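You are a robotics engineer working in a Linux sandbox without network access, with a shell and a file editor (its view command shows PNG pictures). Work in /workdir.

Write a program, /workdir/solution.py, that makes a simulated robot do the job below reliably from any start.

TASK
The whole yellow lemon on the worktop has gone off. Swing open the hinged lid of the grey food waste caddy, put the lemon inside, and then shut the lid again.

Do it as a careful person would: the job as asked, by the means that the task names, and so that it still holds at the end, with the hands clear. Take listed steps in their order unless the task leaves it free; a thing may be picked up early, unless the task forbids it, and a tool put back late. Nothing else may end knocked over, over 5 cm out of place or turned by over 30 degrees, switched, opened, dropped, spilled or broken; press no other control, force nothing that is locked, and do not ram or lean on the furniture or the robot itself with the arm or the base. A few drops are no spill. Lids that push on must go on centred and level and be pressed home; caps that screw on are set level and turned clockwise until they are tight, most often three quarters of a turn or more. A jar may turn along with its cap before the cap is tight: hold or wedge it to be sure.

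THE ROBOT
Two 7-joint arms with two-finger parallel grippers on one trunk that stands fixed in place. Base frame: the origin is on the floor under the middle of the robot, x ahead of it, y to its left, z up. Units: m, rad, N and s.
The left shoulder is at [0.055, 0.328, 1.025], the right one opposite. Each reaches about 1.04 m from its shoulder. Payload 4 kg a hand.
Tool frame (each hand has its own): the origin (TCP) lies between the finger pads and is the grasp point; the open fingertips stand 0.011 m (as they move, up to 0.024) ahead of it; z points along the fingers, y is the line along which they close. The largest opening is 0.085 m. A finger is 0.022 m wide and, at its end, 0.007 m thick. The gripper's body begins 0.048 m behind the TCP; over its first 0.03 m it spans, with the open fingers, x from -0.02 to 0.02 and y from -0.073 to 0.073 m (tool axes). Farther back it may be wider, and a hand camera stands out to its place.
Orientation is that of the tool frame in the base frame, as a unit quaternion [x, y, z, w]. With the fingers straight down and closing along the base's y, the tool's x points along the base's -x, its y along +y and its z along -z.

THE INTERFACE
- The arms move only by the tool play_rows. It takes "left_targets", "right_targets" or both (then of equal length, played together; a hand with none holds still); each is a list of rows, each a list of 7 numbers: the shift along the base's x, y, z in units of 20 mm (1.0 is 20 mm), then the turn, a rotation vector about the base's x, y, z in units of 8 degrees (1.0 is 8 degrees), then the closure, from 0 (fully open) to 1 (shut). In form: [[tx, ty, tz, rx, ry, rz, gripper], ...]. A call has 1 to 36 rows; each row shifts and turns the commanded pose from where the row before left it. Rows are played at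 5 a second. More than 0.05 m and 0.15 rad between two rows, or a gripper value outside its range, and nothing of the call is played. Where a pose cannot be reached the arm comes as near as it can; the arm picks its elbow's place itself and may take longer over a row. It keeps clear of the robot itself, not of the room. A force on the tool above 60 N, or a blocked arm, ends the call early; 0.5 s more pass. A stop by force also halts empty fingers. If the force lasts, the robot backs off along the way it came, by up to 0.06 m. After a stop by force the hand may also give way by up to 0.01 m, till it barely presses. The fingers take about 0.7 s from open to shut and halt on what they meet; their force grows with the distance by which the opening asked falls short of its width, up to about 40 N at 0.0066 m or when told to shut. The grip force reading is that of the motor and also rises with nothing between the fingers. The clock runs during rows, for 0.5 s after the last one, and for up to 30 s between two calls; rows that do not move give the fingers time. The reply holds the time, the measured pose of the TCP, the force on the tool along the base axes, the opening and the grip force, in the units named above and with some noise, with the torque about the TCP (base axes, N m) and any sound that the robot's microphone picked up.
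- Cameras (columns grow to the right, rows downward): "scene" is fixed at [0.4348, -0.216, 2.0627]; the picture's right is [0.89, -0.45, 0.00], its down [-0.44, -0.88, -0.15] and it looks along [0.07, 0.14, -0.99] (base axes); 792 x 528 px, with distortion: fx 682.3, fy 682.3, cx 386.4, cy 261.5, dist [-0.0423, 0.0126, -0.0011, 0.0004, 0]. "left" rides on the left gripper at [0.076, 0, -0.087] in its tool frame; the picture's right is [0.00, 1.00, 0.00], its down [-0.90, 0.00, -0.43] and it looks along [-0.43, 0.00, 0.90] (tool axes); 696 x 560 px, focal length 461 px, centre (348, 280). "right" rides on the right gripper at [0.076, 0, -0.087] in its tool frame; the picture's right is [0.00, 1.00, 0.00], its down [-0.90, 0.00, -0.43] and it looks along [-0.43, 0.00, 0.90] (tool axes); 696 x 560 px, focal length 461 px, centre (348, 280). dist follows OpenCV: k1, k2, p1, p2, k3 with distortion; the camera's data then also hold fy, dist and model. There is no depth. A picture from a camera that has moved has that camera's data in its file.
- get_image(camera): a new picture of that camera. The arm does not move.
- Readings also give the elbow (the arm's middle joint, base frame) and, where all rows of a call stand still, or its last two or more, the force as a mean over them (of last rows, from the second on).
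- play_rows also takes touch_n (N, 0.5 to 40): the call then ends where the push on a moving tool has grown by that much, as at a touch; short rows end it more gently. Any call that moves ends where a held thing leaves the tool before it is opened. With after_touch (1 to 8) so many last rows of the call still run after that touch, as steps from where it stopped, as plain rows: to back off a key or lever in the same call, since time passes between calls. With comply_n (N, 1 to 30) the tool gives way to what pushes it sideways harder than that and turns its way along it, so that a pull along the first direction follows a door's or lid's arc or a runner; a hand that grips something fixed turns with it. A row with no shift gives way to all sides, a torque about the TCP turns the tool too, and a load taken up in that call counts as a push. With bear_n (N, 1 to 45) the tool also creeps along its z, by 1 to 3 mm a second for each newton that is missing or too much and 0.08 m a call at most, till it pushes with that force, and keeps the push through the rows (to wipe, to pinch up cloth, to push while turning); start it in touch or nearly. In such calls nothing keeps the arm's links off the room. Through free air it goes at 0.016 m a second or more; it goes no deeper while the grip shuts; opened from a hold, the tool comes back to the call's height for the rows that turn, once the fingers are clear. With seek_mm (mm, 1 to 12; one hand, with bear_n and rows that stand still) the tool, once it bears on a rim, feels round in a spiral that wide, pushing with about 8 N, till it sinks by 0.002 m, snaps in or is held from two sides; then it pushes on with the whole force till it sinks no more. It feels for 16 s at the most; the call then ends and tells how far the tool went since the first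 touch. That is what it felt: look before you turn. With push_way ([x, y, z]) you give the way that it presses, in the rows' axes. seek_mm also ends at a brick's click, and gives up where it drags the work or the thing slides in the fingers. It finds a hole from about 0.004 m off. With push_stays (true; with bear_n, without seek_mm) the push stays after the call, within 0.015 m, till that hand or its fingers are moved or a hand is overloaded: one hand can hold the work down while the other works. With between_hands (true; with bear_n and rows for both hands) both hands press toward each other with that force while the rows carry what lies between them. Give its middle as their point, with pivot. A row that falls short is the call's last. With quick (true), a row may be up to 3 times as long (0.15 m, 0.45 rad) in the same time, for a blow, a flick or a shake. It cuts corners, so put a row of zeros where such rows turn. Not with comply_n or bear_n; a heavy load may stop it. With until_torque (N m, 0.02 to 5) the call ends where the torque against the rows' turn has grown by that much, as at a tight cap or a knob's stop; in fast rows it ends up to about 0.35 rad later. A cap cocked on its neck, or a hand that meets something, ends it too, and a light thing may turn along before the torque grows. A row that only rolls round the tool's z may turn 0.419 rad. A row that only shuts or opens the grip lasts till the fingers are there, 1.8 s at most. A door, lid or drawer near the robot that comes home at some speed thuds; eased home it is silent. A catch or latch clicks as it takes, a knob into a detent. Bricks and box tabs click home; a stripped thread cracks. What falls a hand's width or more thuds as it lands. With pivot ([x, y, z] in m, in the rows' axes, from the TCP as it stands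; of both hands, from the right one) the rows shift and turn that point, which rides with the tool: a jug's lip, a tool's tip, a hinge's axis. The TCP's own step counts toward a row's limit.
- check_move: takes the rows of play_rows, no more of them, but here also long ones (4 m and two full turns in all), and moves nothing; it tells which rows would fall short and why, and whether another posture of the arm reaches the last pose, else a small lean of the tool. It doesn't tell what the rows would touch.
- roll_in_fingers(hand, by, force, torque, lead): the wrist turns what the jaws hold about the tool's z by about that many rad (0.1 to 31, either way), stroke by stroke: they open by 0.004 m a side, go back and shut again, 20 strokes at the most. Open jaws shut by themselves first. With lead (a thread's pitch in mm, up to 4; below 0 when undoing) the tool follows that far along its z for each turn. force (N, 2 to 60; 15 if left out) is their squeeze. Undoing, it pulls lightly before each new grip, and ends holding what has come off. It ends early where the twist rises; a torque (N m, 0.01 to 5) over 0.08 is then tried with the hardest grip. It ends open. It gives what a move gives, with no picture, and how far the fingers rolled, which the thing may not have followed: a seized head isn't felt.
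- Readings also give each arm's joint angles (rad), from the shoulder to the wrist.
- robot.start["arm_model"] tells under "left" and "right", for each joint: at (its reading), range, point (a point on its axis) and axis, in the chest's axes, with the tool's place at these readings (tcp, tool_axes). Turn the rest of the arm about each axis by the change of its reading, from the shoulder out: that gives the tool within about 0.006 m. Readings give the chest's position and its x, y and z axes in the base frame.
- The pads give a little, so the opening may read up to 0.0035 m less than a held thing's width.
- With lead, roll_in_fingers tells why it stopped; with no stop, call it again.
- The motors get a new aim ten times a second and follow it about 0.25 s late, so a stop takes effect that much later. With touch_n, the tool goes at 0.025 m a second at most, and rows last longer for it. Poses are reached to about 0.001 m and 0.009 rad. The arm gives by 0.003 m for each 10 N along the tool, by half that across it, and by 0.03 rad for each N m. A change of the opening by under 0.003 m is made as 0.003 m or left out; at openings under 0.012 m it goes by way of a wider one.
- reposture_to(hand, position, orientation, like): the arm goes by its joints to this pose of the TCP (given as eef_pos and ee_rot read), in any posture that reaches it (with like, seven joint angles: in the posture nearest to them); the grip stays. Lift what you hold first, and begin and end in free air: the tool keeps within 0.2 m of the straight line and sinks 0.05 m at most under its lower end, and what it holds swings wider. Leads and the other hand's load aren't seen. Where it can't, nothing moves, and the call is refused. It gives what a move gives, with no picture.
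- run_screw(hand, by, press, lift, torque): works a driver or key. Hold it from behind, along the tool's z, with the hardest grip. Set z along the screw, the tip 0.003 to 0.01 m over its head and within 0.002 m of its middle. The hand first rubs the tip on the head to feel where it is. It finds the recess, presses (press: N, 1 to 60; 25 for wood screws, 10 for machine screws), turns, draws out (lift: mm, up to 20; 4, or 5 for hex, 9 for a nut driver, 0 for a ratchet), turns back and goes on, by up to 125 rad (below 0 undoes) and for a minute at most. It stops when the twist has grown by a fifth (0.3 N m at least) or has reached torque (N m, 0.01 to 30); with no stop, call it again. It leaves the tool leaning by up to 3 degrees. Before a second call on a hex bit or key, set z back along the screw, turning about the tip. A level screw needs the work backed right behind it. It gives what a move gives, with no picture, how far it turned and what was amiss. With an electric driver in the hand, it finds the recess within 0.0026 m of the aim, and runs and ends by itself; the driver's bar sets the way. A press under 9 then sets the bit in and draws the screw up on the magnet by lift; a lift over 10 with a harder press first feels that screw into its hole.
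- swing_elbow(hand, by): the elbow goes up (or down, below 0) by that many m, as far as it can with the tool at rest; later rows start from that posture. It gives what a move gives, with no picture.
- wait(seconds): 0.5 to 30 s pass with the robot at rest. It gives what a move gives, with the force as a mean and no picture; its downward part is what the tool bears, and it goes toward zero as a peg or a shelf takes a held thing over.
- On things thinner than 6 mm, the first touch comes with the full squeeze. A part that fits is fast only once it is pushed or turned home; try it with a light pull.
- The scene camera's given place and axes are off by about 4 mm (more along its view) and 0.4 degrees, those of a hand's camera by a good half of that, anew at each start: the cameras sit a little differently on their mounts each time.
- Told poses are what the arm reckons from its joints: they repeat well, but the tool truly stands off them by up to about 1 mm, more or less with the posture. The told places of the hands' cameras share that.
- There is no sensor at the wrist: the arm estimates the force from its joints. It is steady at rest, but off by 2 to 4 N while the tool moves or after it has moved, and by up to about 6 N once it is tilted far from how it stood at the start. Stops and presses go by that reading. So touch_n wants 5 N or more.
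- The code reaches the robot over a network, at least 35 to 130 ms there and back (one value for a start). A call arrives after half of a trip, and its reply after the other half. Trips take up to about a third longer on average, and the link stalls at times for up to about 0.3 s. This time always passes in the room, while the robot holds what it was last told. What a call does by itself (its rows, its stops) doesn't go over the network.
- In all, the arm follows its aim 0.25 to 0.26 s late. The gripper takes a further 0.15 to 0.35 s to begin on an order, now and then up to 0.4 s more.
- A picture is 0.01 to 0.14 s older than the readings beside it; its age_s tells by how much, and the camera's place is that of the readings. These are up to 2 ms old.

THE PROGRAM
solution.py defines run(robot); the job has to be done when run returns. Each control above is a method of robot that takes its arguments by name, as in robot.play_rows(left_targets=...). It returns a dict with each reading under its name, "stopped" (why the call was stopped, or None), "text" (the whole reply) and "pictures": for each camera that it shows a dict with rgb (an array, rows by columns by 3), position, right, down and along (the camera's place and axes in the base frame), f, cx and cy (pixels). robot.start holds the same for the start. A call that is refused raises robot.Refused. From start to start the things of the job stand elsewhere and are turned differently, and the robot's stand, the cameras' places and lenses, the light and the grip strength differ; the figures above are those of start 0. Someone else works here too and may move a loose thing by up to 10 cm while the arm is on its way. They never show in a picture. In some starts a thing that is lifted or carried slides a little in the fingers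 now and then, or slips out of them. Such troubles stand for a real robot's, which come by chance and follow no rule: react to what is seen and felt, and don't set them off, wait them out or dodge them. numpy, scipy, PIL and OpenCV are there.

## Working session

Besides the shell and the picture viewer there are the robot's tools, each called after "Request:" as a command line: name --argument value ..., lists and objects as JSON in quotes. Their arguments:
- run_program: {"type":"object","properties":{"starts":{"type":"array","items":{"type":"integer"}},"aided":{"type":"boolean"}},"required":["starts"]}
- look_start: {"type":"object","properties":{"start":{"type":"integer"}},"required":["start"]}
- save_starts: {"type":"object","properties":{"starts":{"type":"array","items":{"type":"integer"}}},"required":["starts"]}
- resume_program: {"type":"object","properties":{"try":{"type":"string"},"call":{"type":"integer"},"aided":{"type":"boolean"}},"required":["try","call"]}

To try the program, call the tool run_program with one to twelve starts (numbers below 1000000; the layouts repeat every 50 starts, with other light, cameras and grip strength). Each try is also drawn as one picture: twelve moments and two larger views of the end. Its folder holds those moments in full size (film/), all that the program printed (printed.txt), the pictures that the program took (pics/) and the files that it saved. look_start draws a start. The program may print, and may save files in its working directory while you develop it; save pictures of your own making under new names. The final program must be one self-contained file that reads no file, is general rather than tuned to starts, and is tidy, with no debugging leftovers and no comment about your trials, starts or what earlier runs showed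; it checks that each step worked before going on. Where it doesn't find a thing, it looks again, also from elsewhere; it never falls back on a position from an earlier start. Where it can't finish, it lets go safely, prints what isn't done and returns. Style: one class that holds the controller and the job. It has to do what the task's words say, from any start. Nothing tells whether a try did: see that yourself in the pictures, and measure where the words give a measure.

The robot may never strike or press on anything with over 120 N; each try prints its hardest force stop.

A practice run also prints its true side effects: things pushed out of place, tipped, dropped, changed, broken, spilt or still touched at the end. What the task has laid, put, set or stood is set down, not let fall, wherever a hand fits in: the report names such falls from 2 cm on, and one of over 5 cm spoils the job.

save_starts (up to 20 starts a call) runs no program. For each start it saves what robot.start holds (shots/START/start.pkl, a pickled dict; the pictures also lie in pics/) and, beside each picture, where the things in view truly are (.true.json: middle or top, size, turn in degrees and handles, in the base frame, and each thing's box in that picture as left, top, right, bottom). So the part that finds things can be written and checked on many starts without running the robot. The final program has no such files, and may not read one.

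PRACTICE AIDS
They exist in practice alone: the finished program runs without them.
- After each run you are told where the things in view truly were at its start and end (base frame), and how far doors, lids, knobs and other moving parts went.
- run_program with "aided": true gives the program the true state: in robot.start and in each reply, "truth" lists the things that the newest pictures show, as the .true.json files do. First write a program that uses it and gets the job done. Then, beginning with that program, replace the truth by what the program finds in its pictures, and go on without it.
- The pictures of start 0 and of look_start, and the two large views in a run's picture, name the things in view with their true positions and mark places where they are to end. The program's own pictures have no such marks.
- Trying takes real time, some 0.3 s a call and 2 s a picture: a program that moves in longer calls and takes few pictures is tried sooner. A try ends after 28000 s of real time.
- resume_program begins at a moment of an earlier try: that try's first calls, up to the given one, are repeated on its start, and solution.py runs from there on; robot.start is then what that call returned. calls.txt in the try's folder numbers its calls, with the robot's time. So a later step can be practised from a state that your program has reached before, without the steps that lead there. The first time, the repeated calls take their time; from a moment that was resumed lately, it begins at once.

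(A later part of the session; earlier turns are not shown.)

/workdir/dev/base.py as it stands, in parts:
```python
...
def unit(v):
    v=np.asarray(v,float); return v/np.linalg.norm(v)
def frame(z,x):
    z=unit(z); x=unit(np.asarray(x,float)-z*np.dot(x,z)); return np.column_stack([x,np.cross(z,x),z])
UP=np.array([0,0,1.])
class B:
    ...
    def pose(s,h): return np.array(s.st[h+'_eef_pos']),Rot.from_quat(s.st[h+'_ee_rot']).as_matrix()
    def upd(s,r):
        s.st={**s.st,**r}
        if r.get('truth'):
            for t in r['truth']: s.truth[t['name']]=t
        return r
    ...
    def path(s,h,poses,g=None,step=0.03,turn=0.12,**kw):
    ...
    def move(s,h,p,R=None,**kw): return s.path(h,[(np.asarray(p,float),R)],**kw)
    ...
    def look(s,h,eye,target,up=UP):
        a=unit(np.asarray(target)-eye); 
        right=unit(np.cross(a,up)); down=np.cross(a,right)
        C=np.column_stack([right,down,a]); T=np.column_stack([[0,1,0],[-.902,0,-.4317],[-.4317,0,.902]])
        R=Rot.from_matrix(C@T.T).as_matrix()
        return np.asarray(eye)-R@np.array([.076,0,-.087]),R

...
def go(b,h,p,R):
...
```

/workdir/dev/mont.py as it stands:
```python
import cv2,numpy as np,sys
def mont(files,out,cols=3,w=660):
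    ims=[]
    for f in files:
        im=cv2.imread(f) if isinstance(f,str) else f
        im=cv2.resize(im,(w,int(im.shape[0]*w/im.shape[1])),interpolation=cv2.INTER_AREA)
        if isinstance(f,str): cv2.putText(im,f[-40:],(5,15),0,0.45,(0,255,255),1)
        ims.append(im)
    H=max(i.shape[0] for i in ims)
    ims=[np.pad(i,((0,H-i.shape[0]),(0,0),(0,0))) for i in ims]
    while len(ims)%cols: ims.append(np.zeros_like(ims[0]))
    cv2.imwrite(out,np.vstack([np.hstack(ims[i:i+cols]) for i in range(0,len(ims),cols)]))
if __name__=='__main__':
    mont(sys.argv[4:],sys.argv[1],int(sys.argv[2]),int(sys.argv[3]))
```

View /workdir/dev/m0.png

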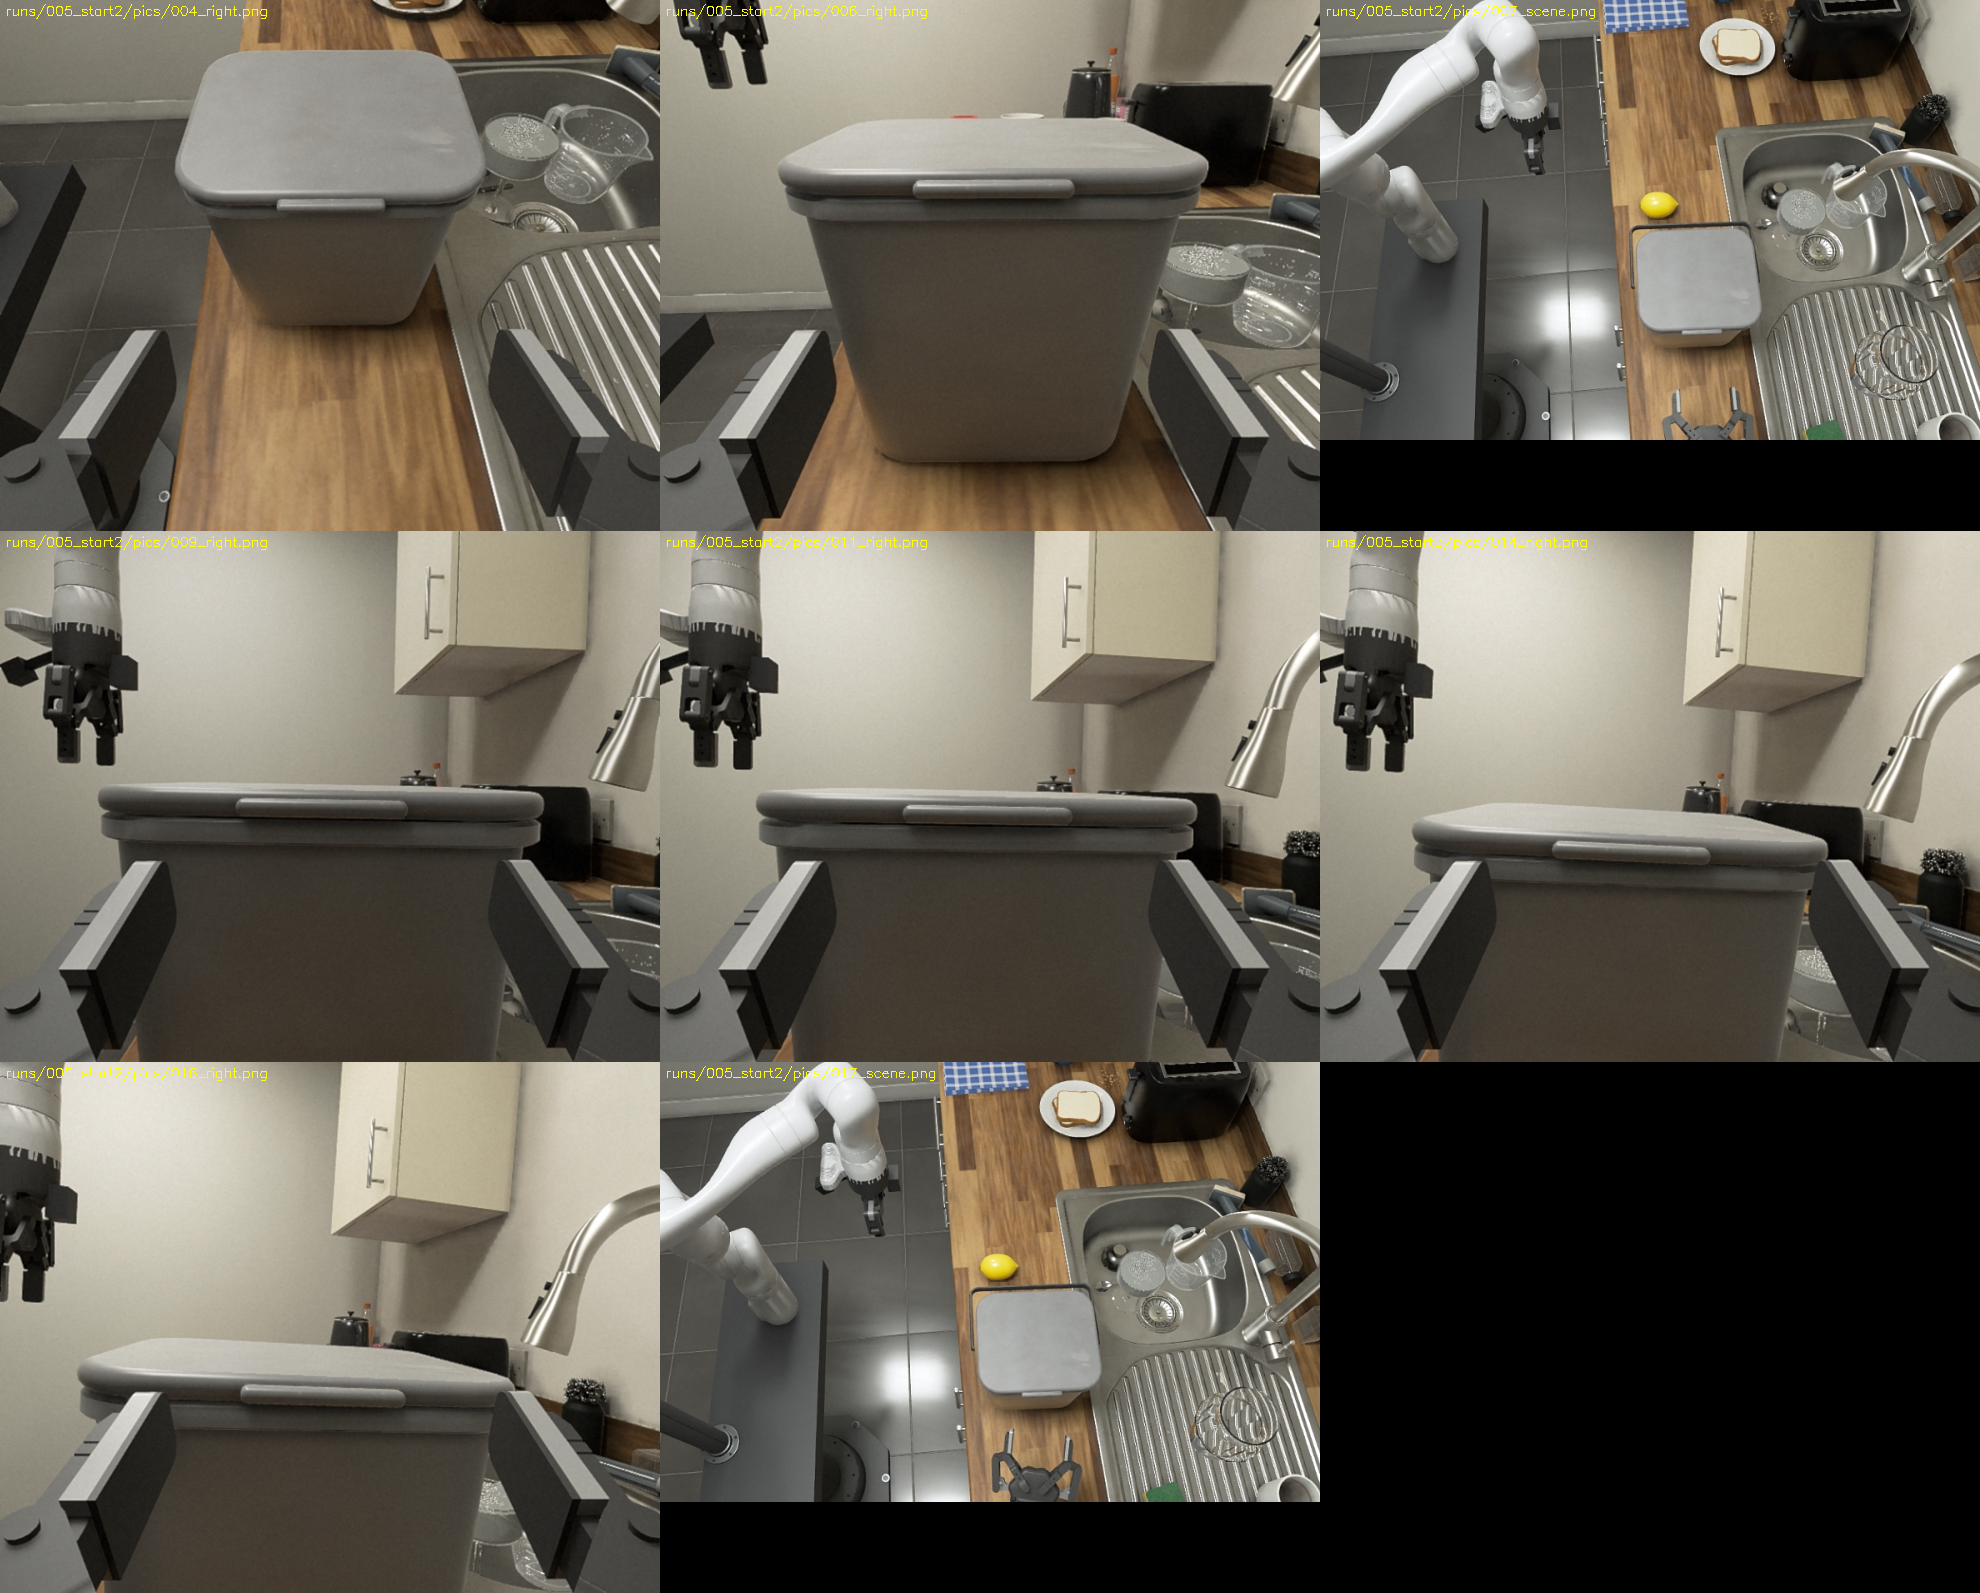

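```bash
cd /workdir && cat dev/base.py > solution.py; cat >> solution.py <<'E'
def run(robot):
    b=B(robot)
    b.move('right',b.pose('right')[0]+UP*0.1)
    b.move('left',b.pose('left')[0]+UP*0.1)
    P=np.array([0.42,0.15,1.2])
    go(b,'left',P,frame(-UP,[1,0,0]))
    p,R=b.look('right',np.array([0.42,-0.25,1.3]),P+UP*0.1)
    go(b,'right',p,R)
    out=[]
    for a,g in ((0,0),(0,.35),(0,1),(-45,1),(-90,1),(-90,.35),(-90,.2),(-90,0),(0,0),(90,0),(90,.35)):
        a=np.radians(a)
        b.move('left',P,frame(-UP,[np.cos(a),np.sin(a),0]),g=g)
        b.upd(robot.wait(seconds=1.5))
        pic=b.pic('right'); out.append((pic,b.pose('left'),b.st['left_gripper_width']))
    pickle.dump(out,open('hand.pkl','wb'))
E
```

```text
(no output)
```

Request:
run_program --starts '[1]' --aided true

```text
start 1: the program ran to its end; ended at 53 s after 37 calls; force stops 0; side effects: none; picture: runs/006_start1/film.png
truly, at the start (base frame, m): food waste caddy lid middle [0.71, -0.321, 1.095], turned to -0.0 degrees (shut 0.0, open 108.0); lemon middle [0.617, 0.178, 0.928]; food waste caddy middle [0.71, -0.32, 0.994], turned 7.0 degrees; food waste caddy handle middle [0.698, -0.227, 1.053], turned to -94.0 degrees (shut -94.0, open 94.0)
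truly, at the end (base frame, m): food waste caddy lid middle [0.71, -0.321, 1.095], turned to -0.0 degrees (shut 0.0, open 108.0); lemon middle [0.617, 0.178, 0.928]; food waste caddy middle [0.71, -0.32, 0.994], turned 7.0 degrees; food waste caddy handle middle [0.698, -0.227, 1.053], turned to -94.0 degrees (shut -94.0, open 94.0)
truly, parts that move: food waste caddy lid turns from 0 (shut) to 108 (open) degrees: -0 at the start, -0 to -0 on the way, -0 at the end; food waste caddy handle turns from -94 (shut) to 94 (open) degrees: -94 at the start, -94 to -94 on the way, -94 at the end
right at [ 0.3745 -0.3343  1.2295] err [0.0004 0.0005 0.0002] rot err 0.000 F [0.2, 1.1, -2.1] w 0.0852 t 1.4 q [1.77, -0.241, 1.421, 1.265, 0.253, 1.901, 2.875]
left at [0.3742 0.335  1.2295] err [ 0.0002 -0.0004  0.    ] rot err 0.000 F [0.2, 0.3, -1.0] w 0.0852 t 2.7 q [-2.032, -0.278, -1.489, 1.211, -0.297, 1.936, -2.704]
go left [-2.2478 -0.2908 -2.3911  1.0797 -0.2043  1.8409 -0.2198] -> [-2.19, -0.307, -2.293, 1.079, -0.234, 1.848, -0.197] [-0.0002  0.0001  0.0001] None 10.7
refused it found no way there; nothing moved
left at [0.4199 0.1503 1.2   ] err [-0.0001  0.0003  0.    ] rot err 0.007 F [-0.2, -0.4, 0.4] w 0.0852 t 11.6 q [-2.197, -0.305, -2.293, 1.08, -0.243, 1.848, -0.185]
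left at [0.4209 0.1498 1.1999] err [ 0.0009 -0.0002 -0.0001] rot err 0.006 F [-0.5, -0.6, 0.7] w 0.0552 t 14.9 q [-2.194, -0.311, -2.292, 1.075, -0.237, 1.85, -0.187]
left at [0.4194 0.1497 1.2   ] err [-0.0006 -0.0003  0.    ] rot err 0.009 F [-0.1, 0.4, -0.4] w 0.0 t 18.5 q [-2.192, -0.305, -2.288, 1.08, -0.244, 1.848, -0.194]
left at [0.42   0.1499 1.2004] err [ 0.     -0.0001  0.0004] rot err 0.007 F [-1.1, 2.0, 0.3] w 0.0 t 22.6 q [-2.267, -0.288, -2.428, 1.075, -0.187, 1.841, 0.557]
left at [0.4201 0.1497 1.2   ] err [ 0.0001 -0.0003  0.    ] rot err 0.004 F [-1.4, 1.9, -1.1] w 0.0 t 26.7 q [-2.372, -0.262, -2.599, 1.086, -0.138, 1.826, 1.295]
left at [0.4201 0.1501 1.2001] err [0.0001 0.0001 0.0001] rot err 0.008 F [-0.4, 2.3, -0.9] w 0.0552 t 30.0 q [-2.375, -0.269, -2.595, 1.077, -0.141, 1.836, 1.306]
left at [0.4201 0.1501 1.2   ] err [0.0001 0.0001 0.    ] rot err 0.003 F [-0.7, 1.8, -0.2] w 0.0684 t 33.4 q [-2.368, -0.262, -2.594, 1.087, -0.14, 1.824, 1.293]
left at [0.4201 0.1501 1.2   ] err [0.0001 0.0001 0.    ] rot err 0.003 F [-0.7, 1.9, -0.4] w 0.0852 t 36.8 q [-2.368, -0.262, -2.594, 1.087, -0.14, 1.824, 1.293]
left at [0.42   0.1504 1.1995] err [ 0.      0.0004 -0.0005] rot err 0.011 F [-2.6, 1.1, 0.1] w 0.0852 t 42.2 q [-2.197, -0.298, -2.302, 1.087, -0.236, 1.838, -0.19]
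left at [0.4198 0.1495 1.1998] err [-0.0002 -0.0005 -0.0002] rot err 0.009 F [-0.4, -1.0, -0.1] w 0.0852 t 47.7 q [-2.051, -0.391, -1.965, 1.068, -0.382, 1.901, -1.644]
left at [0.4198 0.15   1.2   ] err [-0.0002  0.      0.    ] rot err 0.005 F [-1.1, -0.4, 0.1] w 0.0552 t 51.1 q [-2.04, -0.384, -1.962, 1.077, -0.377, 1.888, -1.644]
```

```bash
cd /workdir && sed -i "s/p,R=b.look('right',np.array(\[0.42,-0.25,1.3\]),P+UP\*0.1)/p,R=b.look('right',np.array([0.42,-0.22,1.3]),P+UP*0.1,up=-UP)/" solution.py && tail -15 solution.py | head -8
```

```text
def run(robot):
    b=B(robot)
    b.move('right',b.pose('right')[0]+UP*0.1)
    b.move('left',b.pose('left')[0]+UP*0.1)
    P=np.array([0.42,0.15,1.2])
    go(b,'left',P,frame(-UP,[1,0,0]))
    p,R=b.look('right',np.array([0.42,-0.22,1.3]),P+UP*0.1,up=-UP)
    go(b,'right',p,R)
```

Request:
run_program --starts '[1]' --aided true

```text
start 1: the program ran to its end; ended at 67 s after 37 calls; force stops 0; side effects: none; picture: runs/007_start1/film.png
truly, at the start (base frame, m): food waste caddy lid middle [0.71, -0.321, 1.095], turned to -0.0 degrees (shut 0.0, open 108.0); lemon middle [0.617, 0.178, 0.928]; food waste caddy middle [0.71, -0.32, 0.994], turned 7.0 degrees; food waste caddy handle middle [0.698, -0.227, 1.053], turned to -94.0 degrees (shut -94.0, open 94.0)
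truly, at the end (base frame, m): food waste caddy lid middle [0.71, -0.321, 1.095], turned to -0.0 degrees (shut 0.0, open 108.0); lemon middle [0.617, 0.178, 0.928]; food waste caddy handle middle [0.698, -0.227, 1.053], turned to -94.0 degrees (shut -94.0, open 94.0)
truly, parts that move: food waste caddy lid turns from 0 (shut) to 108 (open) degrees: -0 at the start, -0 to -0 on the way, -0 at the end; food waste caddy handle turns from -94 (shut) to 94 (open) degrees: -94 at the start, -94 to -94 on the way, -94 at the end
right at [ 0.3745 -0.3343  1.2295] err [0.0004 0.0005 0.0002] rot err 0.000 F [0.2, 1.1, -2.1] w 0.0852 t 1.4 q [1.77, -0.241, 1.421, 1.265, 0.253, 1.901, 2.875]
left at [0.3742 0.335  1.2295] err [ 0.0002 -0.0004  0.    ] rot err 0.000 F [0.2, 0.3, -1.0] w 0.0852 t 2.7 q [-2.032, -0.278, -1.489, 1.211, -0.297, 1.936, -2.704]
go left [-2.2478 -0.2908 -2.3911  1.0797 -0.2043  1.8409 -0.2198] -> [-2.19, -0.307, -2.293, 1.079, -0.234, 1.848, -0.197] [-0.0002  0.0001  0.0001] None 10.7
go right [ 1.8986 -0.3571  1.6331  1.4091 -0.7371  1.4373 -1.7812] -> [1.904, -0.37, 1.618, 1.403, -0.717, 1.429, -1.792] [-0.0003  0.0001  0.0002] None 24.9
left at [0.4198 0.1499 1.2   ] err [-0.0002 -0.0001  0.    ] rot err 0.007 F [-1.6, 2.3, 0.1] w 0.0852 t 25.6 q [-2.196, -0.305, -2.293, 1.08, -0.243, 1.848, -0.185]
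left at [0.4199 0.1497 1.2   ] err [-0.0001 -0.0003  0.    ] rot err 0.006 F [-1.7, 2.0, -0.4] w 0.0552 t 29.1 q [-2.189, -0.307, -2.292, 1.077, -0.236, 1.848, -0.188]
left at [0.4207 0.1501 1.1997] err [ 0.0007  0.0001 -0.0003] rot err 0.009 F [-1.6, 2.1, -0.2] w 0.0 t 32.4 q [-2.196, -0.309, -2.286, 1.079, -0.248, 1.848, -0.19]
left at [0.42   0.1503 1.2002] err [0.     0.0003 0.0002] rot err 0.007 F [-0.5, 1.7, 0.9] w 0.0 t 36.5 q [-2.286, -0.281, -2.461, 1.08, -0.176, 1.836, 0.548]
left at [0.4202 0.1494 1.1997] err [ 0.0002 -0.0006 -0.0003] rot err 0.008 F [-0.5, 2.3, 0.9] w 0.0 t 40.6 q [-2.349, -0.264, -2.571, 1.087, -0.141, 1.822, 1.297]
left at [0.42   0.1504 1.2003] err [0.     0.0004 0.0003] rot err 0.005 F [-0.6, 2.0, -0.2] w 0.0552 t 44.0 q [-2.356, -0.269, -2.566, 1.08, -0.154, 1.834, 1.304]
left at [0.4195 0.1494 1.2002] err [-0.0005 -0.0006  0.0002] rot err 0.007 F [-1.3, 1.9, -0.3] w 0.0684 t 47.4 q [-2.356, -0.269, -2.567, 1.08, -0.154, 1.834, 1.309]
left at [0.4199 0.15   1.1994] err [-0.0001  0.     -0.0006] rot err 0.006 F [-2.3, 2.3, 0.6] w 0.0852 t 50.8 q [-2.346, -0.264, -2.562, 1.089, -0.145, 1.822, 1.3]
left at [0.4202 0.1497 1.2   ] err [ 0.0002 -0.0003  0.    ] rot err 0.008 F [-1.0, 1.8, -0.4] w 0.0852 t 56.2 q [-2.185, -0.311, -2.278, 1.075, -0.243, 1.852, -0.194]
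left at [0.42   0.1493 1.1992] err [ 0.     -0.0007 -0.0008] rot err 0.006 F [-0.9, 3.3, 1.8] w 0.0852 t 61.7 q [-2.033, -0.387, -1.957, 1.077, -0.374, 1.885, -1.641]
left at [0.4207 0.1509 1.2001] err [0.0007 0.0009 0.0001] rot err 0.005 F [-0.4, 3.3, 1.2] w 0.0552 t 65.1 q [-2.054, -0.393, -1.96, 1.066, -0.386, 1.902, -1.637]
```

```bash
cd /workdir && cat >> dev/base.py <<'E'

def proj(pic,P):
    d=np.asarray(P)-pic['position']; z=d@pic['along']; x=d@pic['right']/z; y=d@pic['down']/z
    if pic.get('dist') is not None:
        k1,k2,p1,p2,k3=pic['dist']; r=x*x+y*y; g=1+r*(k1+r*(k2+r*k3))
        x,y=x*g+2*p1*x*y+p2*(r+2*x*x),y*g+p1*(r+2*y*y)+2*p2*x*y
    return np.stack([pic['cx']+pic['f']*x,pic['cy']+pic.get('fy',pic['f'])*y],-1)
def rect(pic,o,u,v,ur,vr,res=0.0005,grid=0.01,gain=1.0):
    a=np.arange(ur[0],ur[1],res); c=np.arange(vr[0],vr[1],res)
    P=o+a[None,:,None]*u+c[:,None,None]*v
    m=proj(pic,P).astype(np.float32)
    im=cv2.remap(pic['rgb'],m[...,0],m[...,1],cv2.INTER_CUBIC)[...,::-1].copy()
    im=(255*(im/255.)**gain).astype(np.uint8)
    if grid:
        ov=im.copy()
        for k in range(int(np.ceil(ur[0]/grid)),int(ur[1]/grid)+1):
            x=int(round((k*grid-ur[0])/res)); cv2.line(ov,(x,0),(x,len(c)),(0,0,255) if k%5==0 else (0,255,0),1)
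            if k%2==0: cv2.putText(im,'%d'%round(k*grid*1000),(x-10,12),0,0.4,(255,0,0),1); cv2.putText(ov,'%d'%round(k*grid*1000),(x-10,12),0,0.4,(255,0,0),1)
        for k in range(int(np.ceil(vr[0]/grid)),int(vr[1]/grid)+1):
            y=int(round((k*grid-vr[0])/res)); cv2.line(ov,(0,y),(len(a),y),(0,0,255) if k%5==0 else (0,255,0),1)
            if k%2==0: cv2.putText(im,'%d'%round(k*grid*1000),(0,y+4),0,0.4,(255,0,0),1); cv2.putText(ov,'%d'%round(k*grid*1000),(0,y+4),0,0.4,(255,0,0),1)
        im=cv2.addWeighted(im,0.75,ov,0.25,0)
    return im
E
python3 - <<'E'
import sys; sys.path.insert(0,'/workdir/dev')
from base import *
from mont import mont
o=pickle.load(open('/workdir/runs/007_start1/hand.pkl','rb'))
ims=[]
for i,ax in ((0,0),(2,0),(4,1),(5,1),(7,1),(10,1)):
    pic,(p,R),w=o[i]
    ims.append(rect(pic,p,R[:,ax],R[:,2],(-.12,.12),(-.27,.04),res=0.0004,gain=0.6))
mont(ims,'/workdir/dev/m0.png',3,600)
E
```

```text
(no output)
```

View /workdir/dev/m0.png

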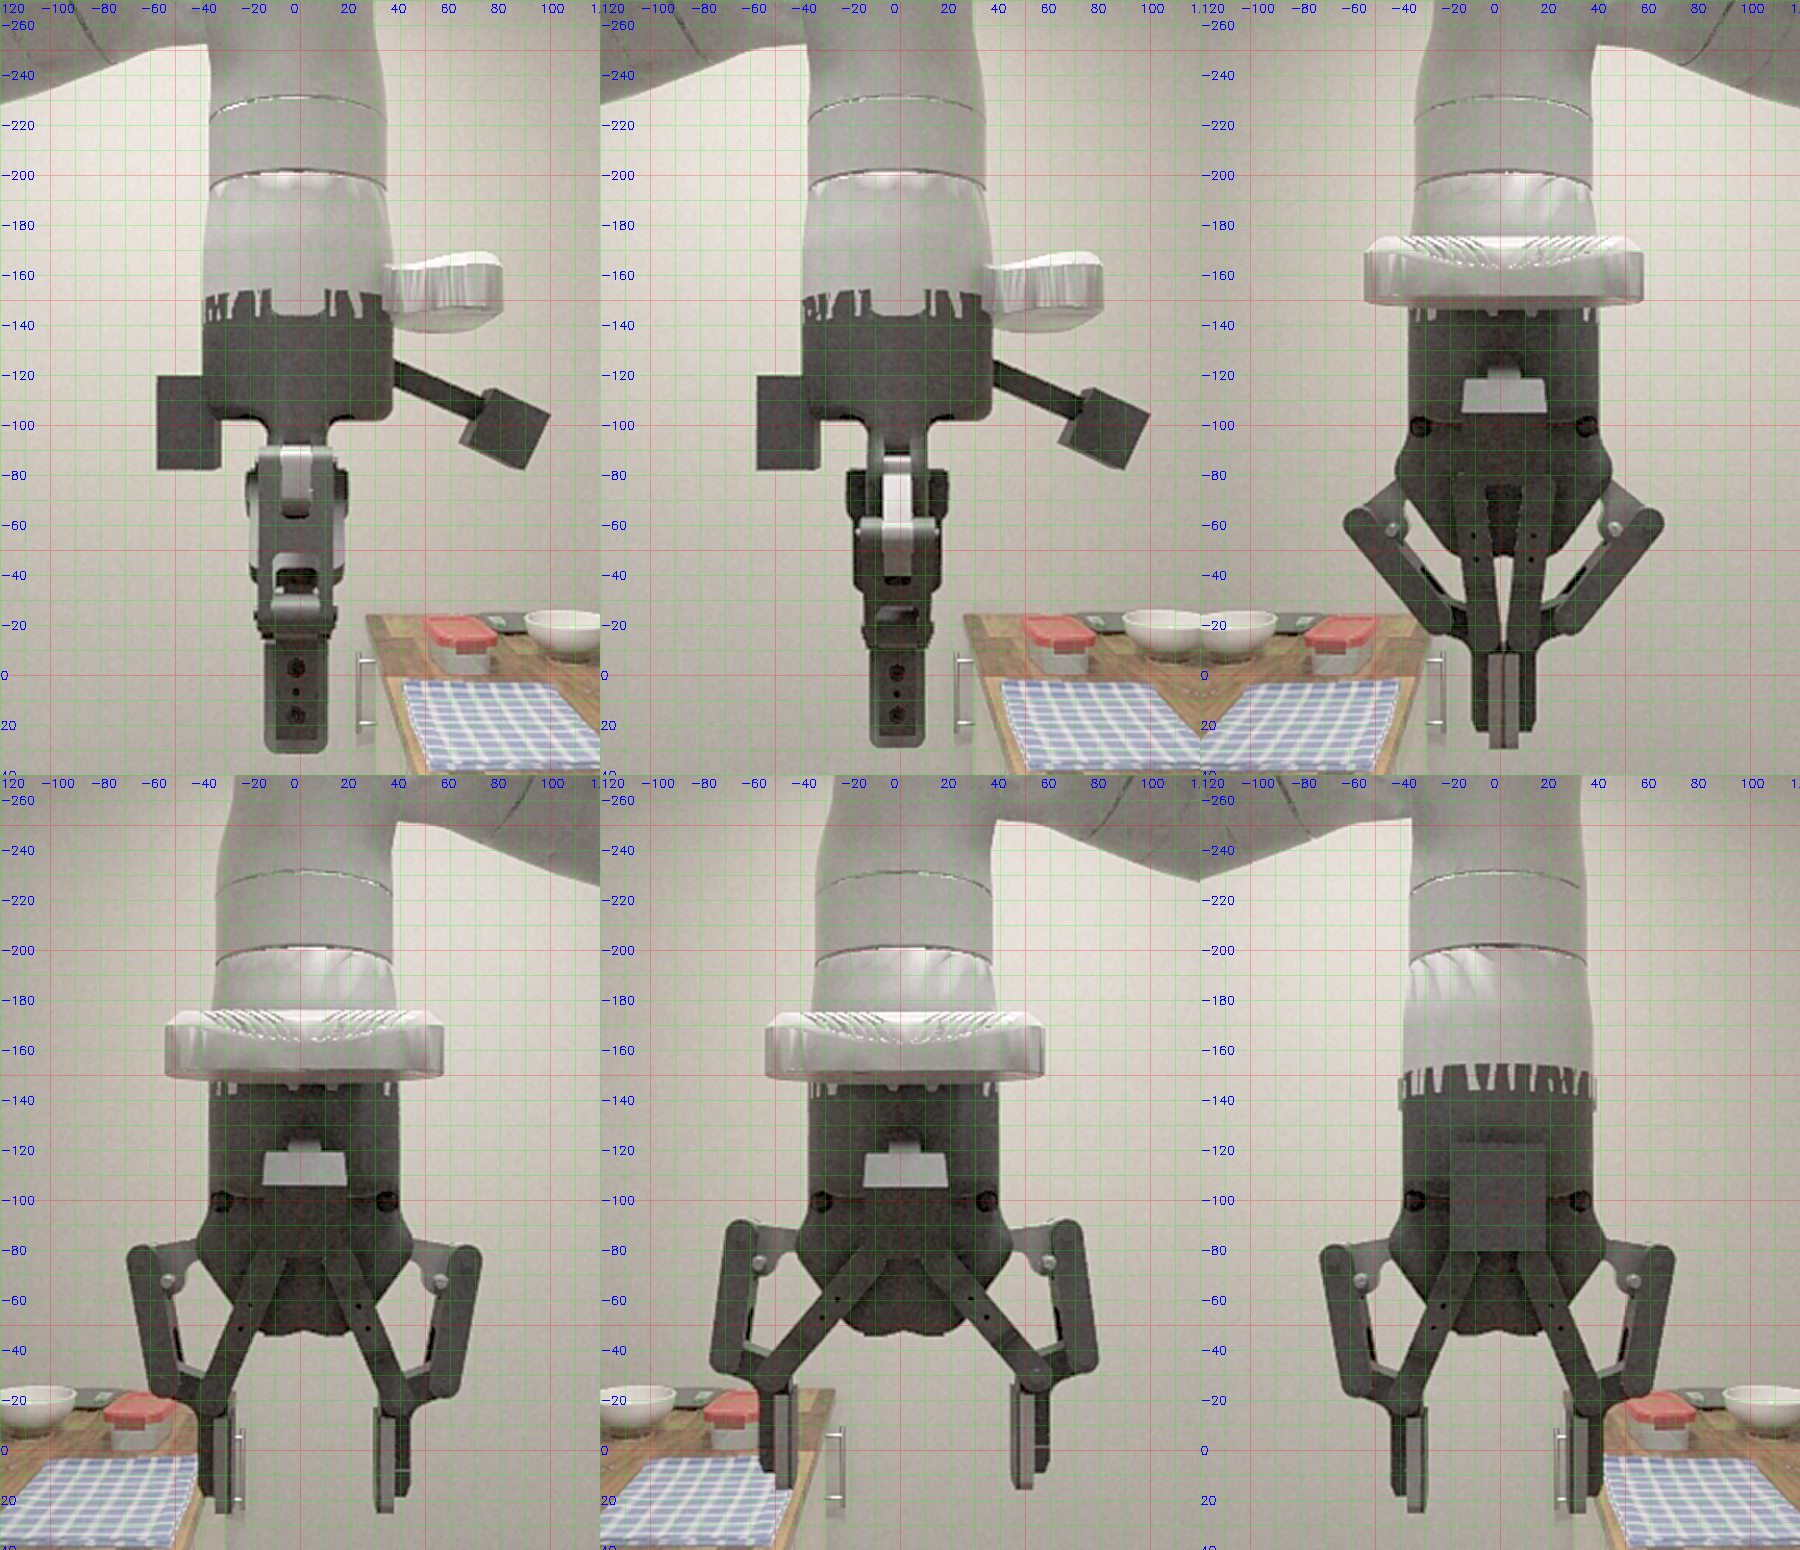

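```bash
cd /workdir && cat >> dev/base.py <<'E'

def load(f):
    import json
    d=json.load(open(f.replace('.png','.json')))
    d={k:(np.array(v) if isinstance(v,list) else v) for k,v in d.items()}
    d['rgb']=cv2.imread(f)[...,::-1].copy(); return d
E
python3 - <<'E'
import sys; sys.path.insert(0,'/workdir/dev')
from base import *
from mont import mont
c=np.array([0.649,0.058,0.9]); f=unit([-0.05,-1,0]); s=np.cross(UP,f)
ims=[]
pic=load('/workdir/runs/005_start2/pics/009_right.png'); print(pic['position'])
ims.append(rect(pic,c+f*0.10+UP*0.19,s,-UP,(-.06,.06),(-.03,.04),res=0.000125,gain=0.6,grid=0.005))
pic=load('/workdir/runs/005_start2/pics/004_right.png'); print(pic['position'])
ims.append(rect(pic,c+UP*0.196,s,f,(-.12,.12),(-.0,.14),res=0.00025,gain=0.8))
pic=load('/workdir/runs/005_start2/pics/006_right.png'); print(pic['position'])
ims.append(rect(pic,c,s,f,(-.12,.12),(-.0,.14),res=0.00025,gain=0.6))
pic=load('/workdir/shots/0/pics/000_scene.png')
c=np.array([0.577,-0.186,0.9]); f=unit([0.88,0.47,0]); s=np.cross(UP,f)
ims.append(rect(pic,c+UP*0.196,s,f,(-.14,.14),(-.14,.14),res=0.0003,gain=0.8))
mont(ims,'/workdir/dev/m0.png',2,960)
E
```

```text
[ 0.6375 -0.2245  1.1083]
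[ 0.6354 -0.2459  1.3001]
[ 0.6347 -0.2305  1.1489]
```

View /workdir/dev/m0.png

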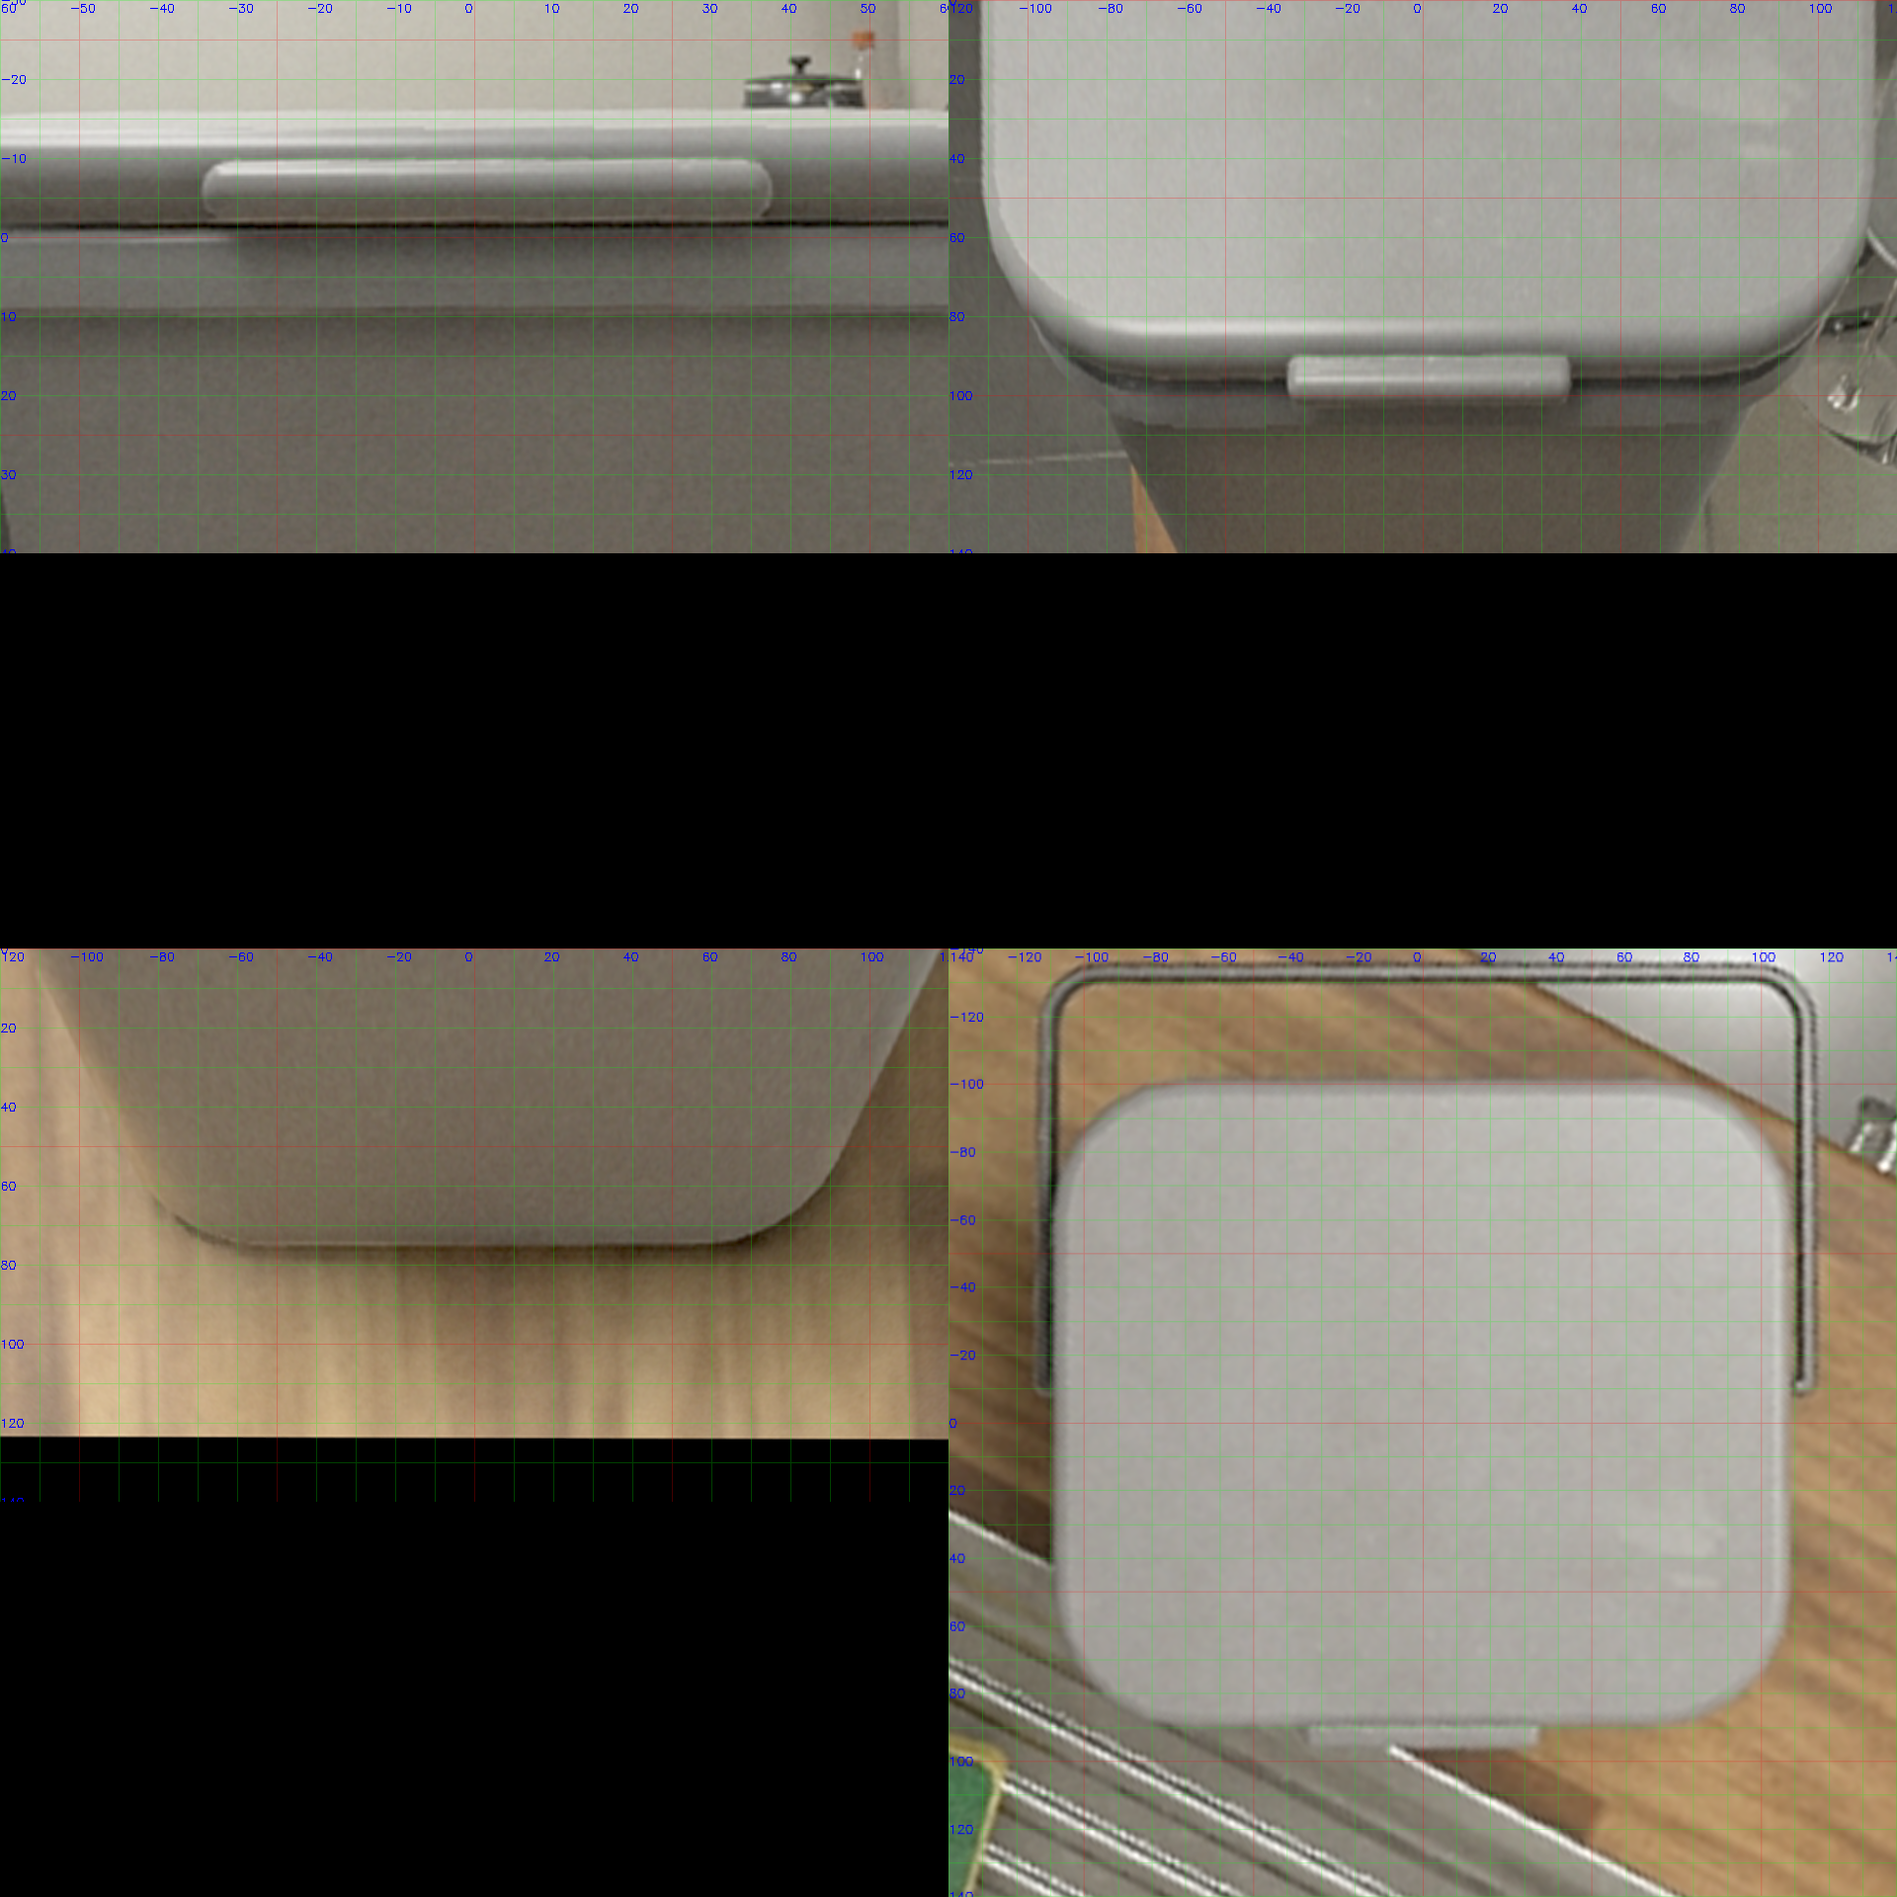

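```bash
cd /workdir && cat dev/base.py > solution.py; cat >> solution.py <<'E'
def run(robot):
    b=B(robot)
    L=b.truth['food waste caddy lid']
    c=np.array(b.truth['food waste caddy']['centre']); c[2]=0.9
    piv=np.array(L['pivot'])
    f=unit((np.array(L['handles'][0])-piv)*[1,1,0]); s=np.cross(UP,f)
    def rep(t):
        b.pic('scene'); b.pic('right'); L=b.truth['food waste caddy lid']; print(t,'lid',L['now'],L['pivot'],b.st['text'].count('sound') and [l for l in b.st['text'].split('\n') if 'sound' in l])
    b.move('right',b.pose('right')[0]+UP*0.1,g=1)
    ph=np.radians(30)
    R=frame(-f*np.cos(ph)-UP*np.sin(ph),UP)
    corner=np.array([0.011,0,0.024])
    def at(P,R=R): return P-R@corner,R
    go(b,'right',*at(c+f*0.17+UP*0.25))
    b.path('right',[at(c+f*0.13+UP*0.178)]); rep('pre')
    b.path('right',[at(c+f*0.0965+UP*0.178)],step=0.005); rep('in')
    def arc(a,r,off=0):
        a=np.radians(a); return piv+(f*np.cos(a)+UP*np.sin(a))*r+(f*np.sin(a)-UP*np.cos(a))*off
    for a in (0,2,5,10):
        r=b.path('right',[at(arc(a,0.1925,0.003))],step=0.003); print(r['text'][-300:]); rep(a)
    b.path('right',[at(arc(20,0.185,0.003))],step=0.005); rep(20)
    b.path('right',[at(arc(10,0.185,0.003))],step=0.005); rep(10)
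    b.path('right',[at(arc(a,0.175,0.003)) for a in range(15,61,5)]); rep(60)
    b.path('right',[at(arc(50,0.175,0.003))],step=0.005); rep(50)
    for A in (70,80,85,90,95,100):
        r=b.path('right',[at(arc(A,0.175,0.0))],step=0.01); print(r['text'][-300:]); rep(A)
    b.path('right',[at(arc(70,0.175,0.0))],step=0.01); rep(70)
    p,R=b.look('right',c+UP*0.42+f*0.05,c+UP*0.05,up=-f); b.move('right',p,R,g=0); rep('look')
E
```

```text
(no output)
```

Request:
run_program --starts '[2]' --aided true

```text
start 2: the program ran to its end; ended at 47 s after 56 calls; force stops 0; side effects: none; picture: runs/008_start2/film.png
truly, at the start (base frame, m): food waste caddy lid middle [0.649, 0.057, 1.095], turned to -0.0 degrees (shut 0.0, open 108.0); lemon middle [0.606, 0.3, 0.928]; food waste caddy middle [0.649, 0.058, 0.994], turned -3.0 degrees; food waste caddy handle middle [0.654, 0.152, 1.053], turned to -94.0 degrees (shut -94.0, open 94.0)
truly, at the end (base frame, m): food waste caddy lid middle [0.655, 0.188, 1.179], turned to 108.0 degrees (shut 0.0, open 108.0); lemon middle [0.606, 0.3, 0.928]; food waste caddy middle [0.649, 0.058, 0.994], turned -3.0 degrees; food waste caddy handle middle [0.654, 0.151, 1.053], turned to -94.0 degrees (shut -94.0, open 94.0); spray rocker middle [0.947, 0.216, 1.151], turned to 0.0 degrees (shut 12.0, open 0.0); pause button middle [0.956, 0.21, 1.177], slid to -0.0 (shut 0.003, open 0.0); spray head middle [0.963, 0.204, 1.139], slid to -0.0 (shut 0.0, open 0.15); cut glass carafe middle [0.994, -0.11, 0.994], turned -82.0 degrees; sponge middle [0.875, -0.24, 0.914]
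truly, parts that move: food waste caddy lid turns from 0 (shut) to 108 (open) degrees: -0 at the start, -0 to 108 on the way, 108 at the end; food waste caddy handle turns from -94 (shut) to 94 (open) degrees: -94 at the start, -94 to -94 on the way, -94 at the end; spray rocker turns from 12 (shut) to 0 (open) degrees: 0 at the start, 0 to 0 on the way, 0 at the end; spray head slides from 0 (shut) to 150 (open) mm: -0 at the start, -0 to -0 on the way, -0 at the end; pause button slides from 3 (shut) to 0 (open) mm: -0 at the start, -0 to -0 on the way, -0 at the end; tap spout turns from -29 (shut) to 75 (open) degrees: -29.3 at the start, -29.3 to -29.3 on the way, -29.3 at the end
1.0248]
chest axes: [[1.0, 0.0, 0.0], [0.0, 1.0, 0.0], [0.0, 0.0, 1.0]]
80 lid 80.0 [0.654, 0.153, 1.089] 0
right at [0.6528 0.1114 1.2656] err [ 0.0009 -0.0001 -0.0002] rot err 0.006 F [1.1, -0.8, 0.4] w 0.0 t 38.4 q [0.201, 0.855, -0.49, 0.38, -0.529, 1.403, 1.028]
.0
right_grasp_force: 25.1
right_joint angles: [0.201, 0.855, -0.49, 0.38, -0.529, 1.403, 1.028]
right_elbow: [0.3711, -0.2732, 1.3031]
right joints allow a turn about the tool's z of: [4.014, -2.094]
chest position: [-0.0, 0.0, 1.0248]
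chest axes: [[1.0, 0.0, 0.0], [0.0, 1.0, 0.0], [0.0, 0.0, 1.0]]
85 lid 85.1 [0.654, 0.153, 1.089] 0
right at [0.6523 0.1263 1.2674] err [-0.0004 -0.0004  0.0009] rot err 0.006 F [0.0, -0.6, 0.7] w 0.0 t 39.9 q [0.239, 0.88, -0.48, 0.319, -0.517, 1.415, 0.998]
0.0
right_grasp_force: 25.3
right_joint angles: [0.239, 0.88, -0.48, 0.319, -0.517, 1.415, 0.998]
right_elbow: [0.3742, -0.2599, 1.295]
right joints allow a turn about the tool's z of: [4.014, -2.094]
chest position: [-0.0, 0.0, 1.0248]
chest axes: [[1.0, 0.0, 0.0], [0.0, 1.0, 0.0], [0.0, 0.0, 1.0]]
90 lid 108.0 [0.654, 0.153, 1.089] 0
right at [0.6535 0.1424 1.2654] err [ 0.0001  0.0004 -0.0004] rot err 0.008 F [-0.1, -0.6, 2.4] w 0.0 t 41.0 q [0.309, 0.953, -0.454, 0.14, -0.494, 1.496, 0.942]
0
right_grasp_force: 26.0
right_joint angles: [0.309, 0.953, -0.454, 0.14, -0.494, 1.496, 0.942]
right_elbow: [0.3871, -0.2319, 1.2709]
right joints allow a turn about the tool's z of: [4.014, -2.094]
chest position: [-0.0, 0.0, 1.0248]
chest axes: [[1.0, 0.0, 0.0], [0.0, 1.0, 0.0], [0.0, 0.0, 1.0]]
95 lid 108.0 [0.654, 0.153, 1.089] 0
right at [0.6534 0.157  1.2631] err [-0.0008 -0.0001 -0.0007] rot err 0.007 F [0.5, -0.8, -1.0] w 0.0 t 42.4 q [0.349, 0.991, -0.442, 0.056, -0.482, 1.513, 0.899]
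0.0
right_grasp_force: 25.8
right_joint angles: [0.349, 0.991, -0.442, 0.056, -0.482, 1.513, 0.899]
right_elbow: [0.391, -0.215, 1.2571]
right joints allow a turn about the tool's z of: [3.84, -2.094]
chest position: [-0.0, 0.0, 1.0248]
chest axes: [[1.0, 0.0, 0.0], [0.0, 1.0, 0.0], [0.0, 0.0, 1.0]]
100 lid 108.0 [0.654, 0.153, 1.089] 0
right at [0.6497 0.067  1.2567] err [0.0001 0.     0.0008] rot err 0.004 F [1.6, 0.9, 0.5] w 0.0 t 45.2 q [0.075, 0.784, -0.531, 0.571, -0.562, 1.361, 1.122]
70 lid 108.0 [0.654, 0.153, 1.089] 0
right at [0.6463 0.0011 1.2099] err [0.0007 0.0088 0.0043] rot err 0.062 F [0.6, -0.8, 1.3] w 0.0851 t 47.0 q [0.236, 0.92, -0.328, 0.065, -0.323, 1.862, 0.977]
look lid 108.0 [0.654, 0.153, 1.089] 0
```

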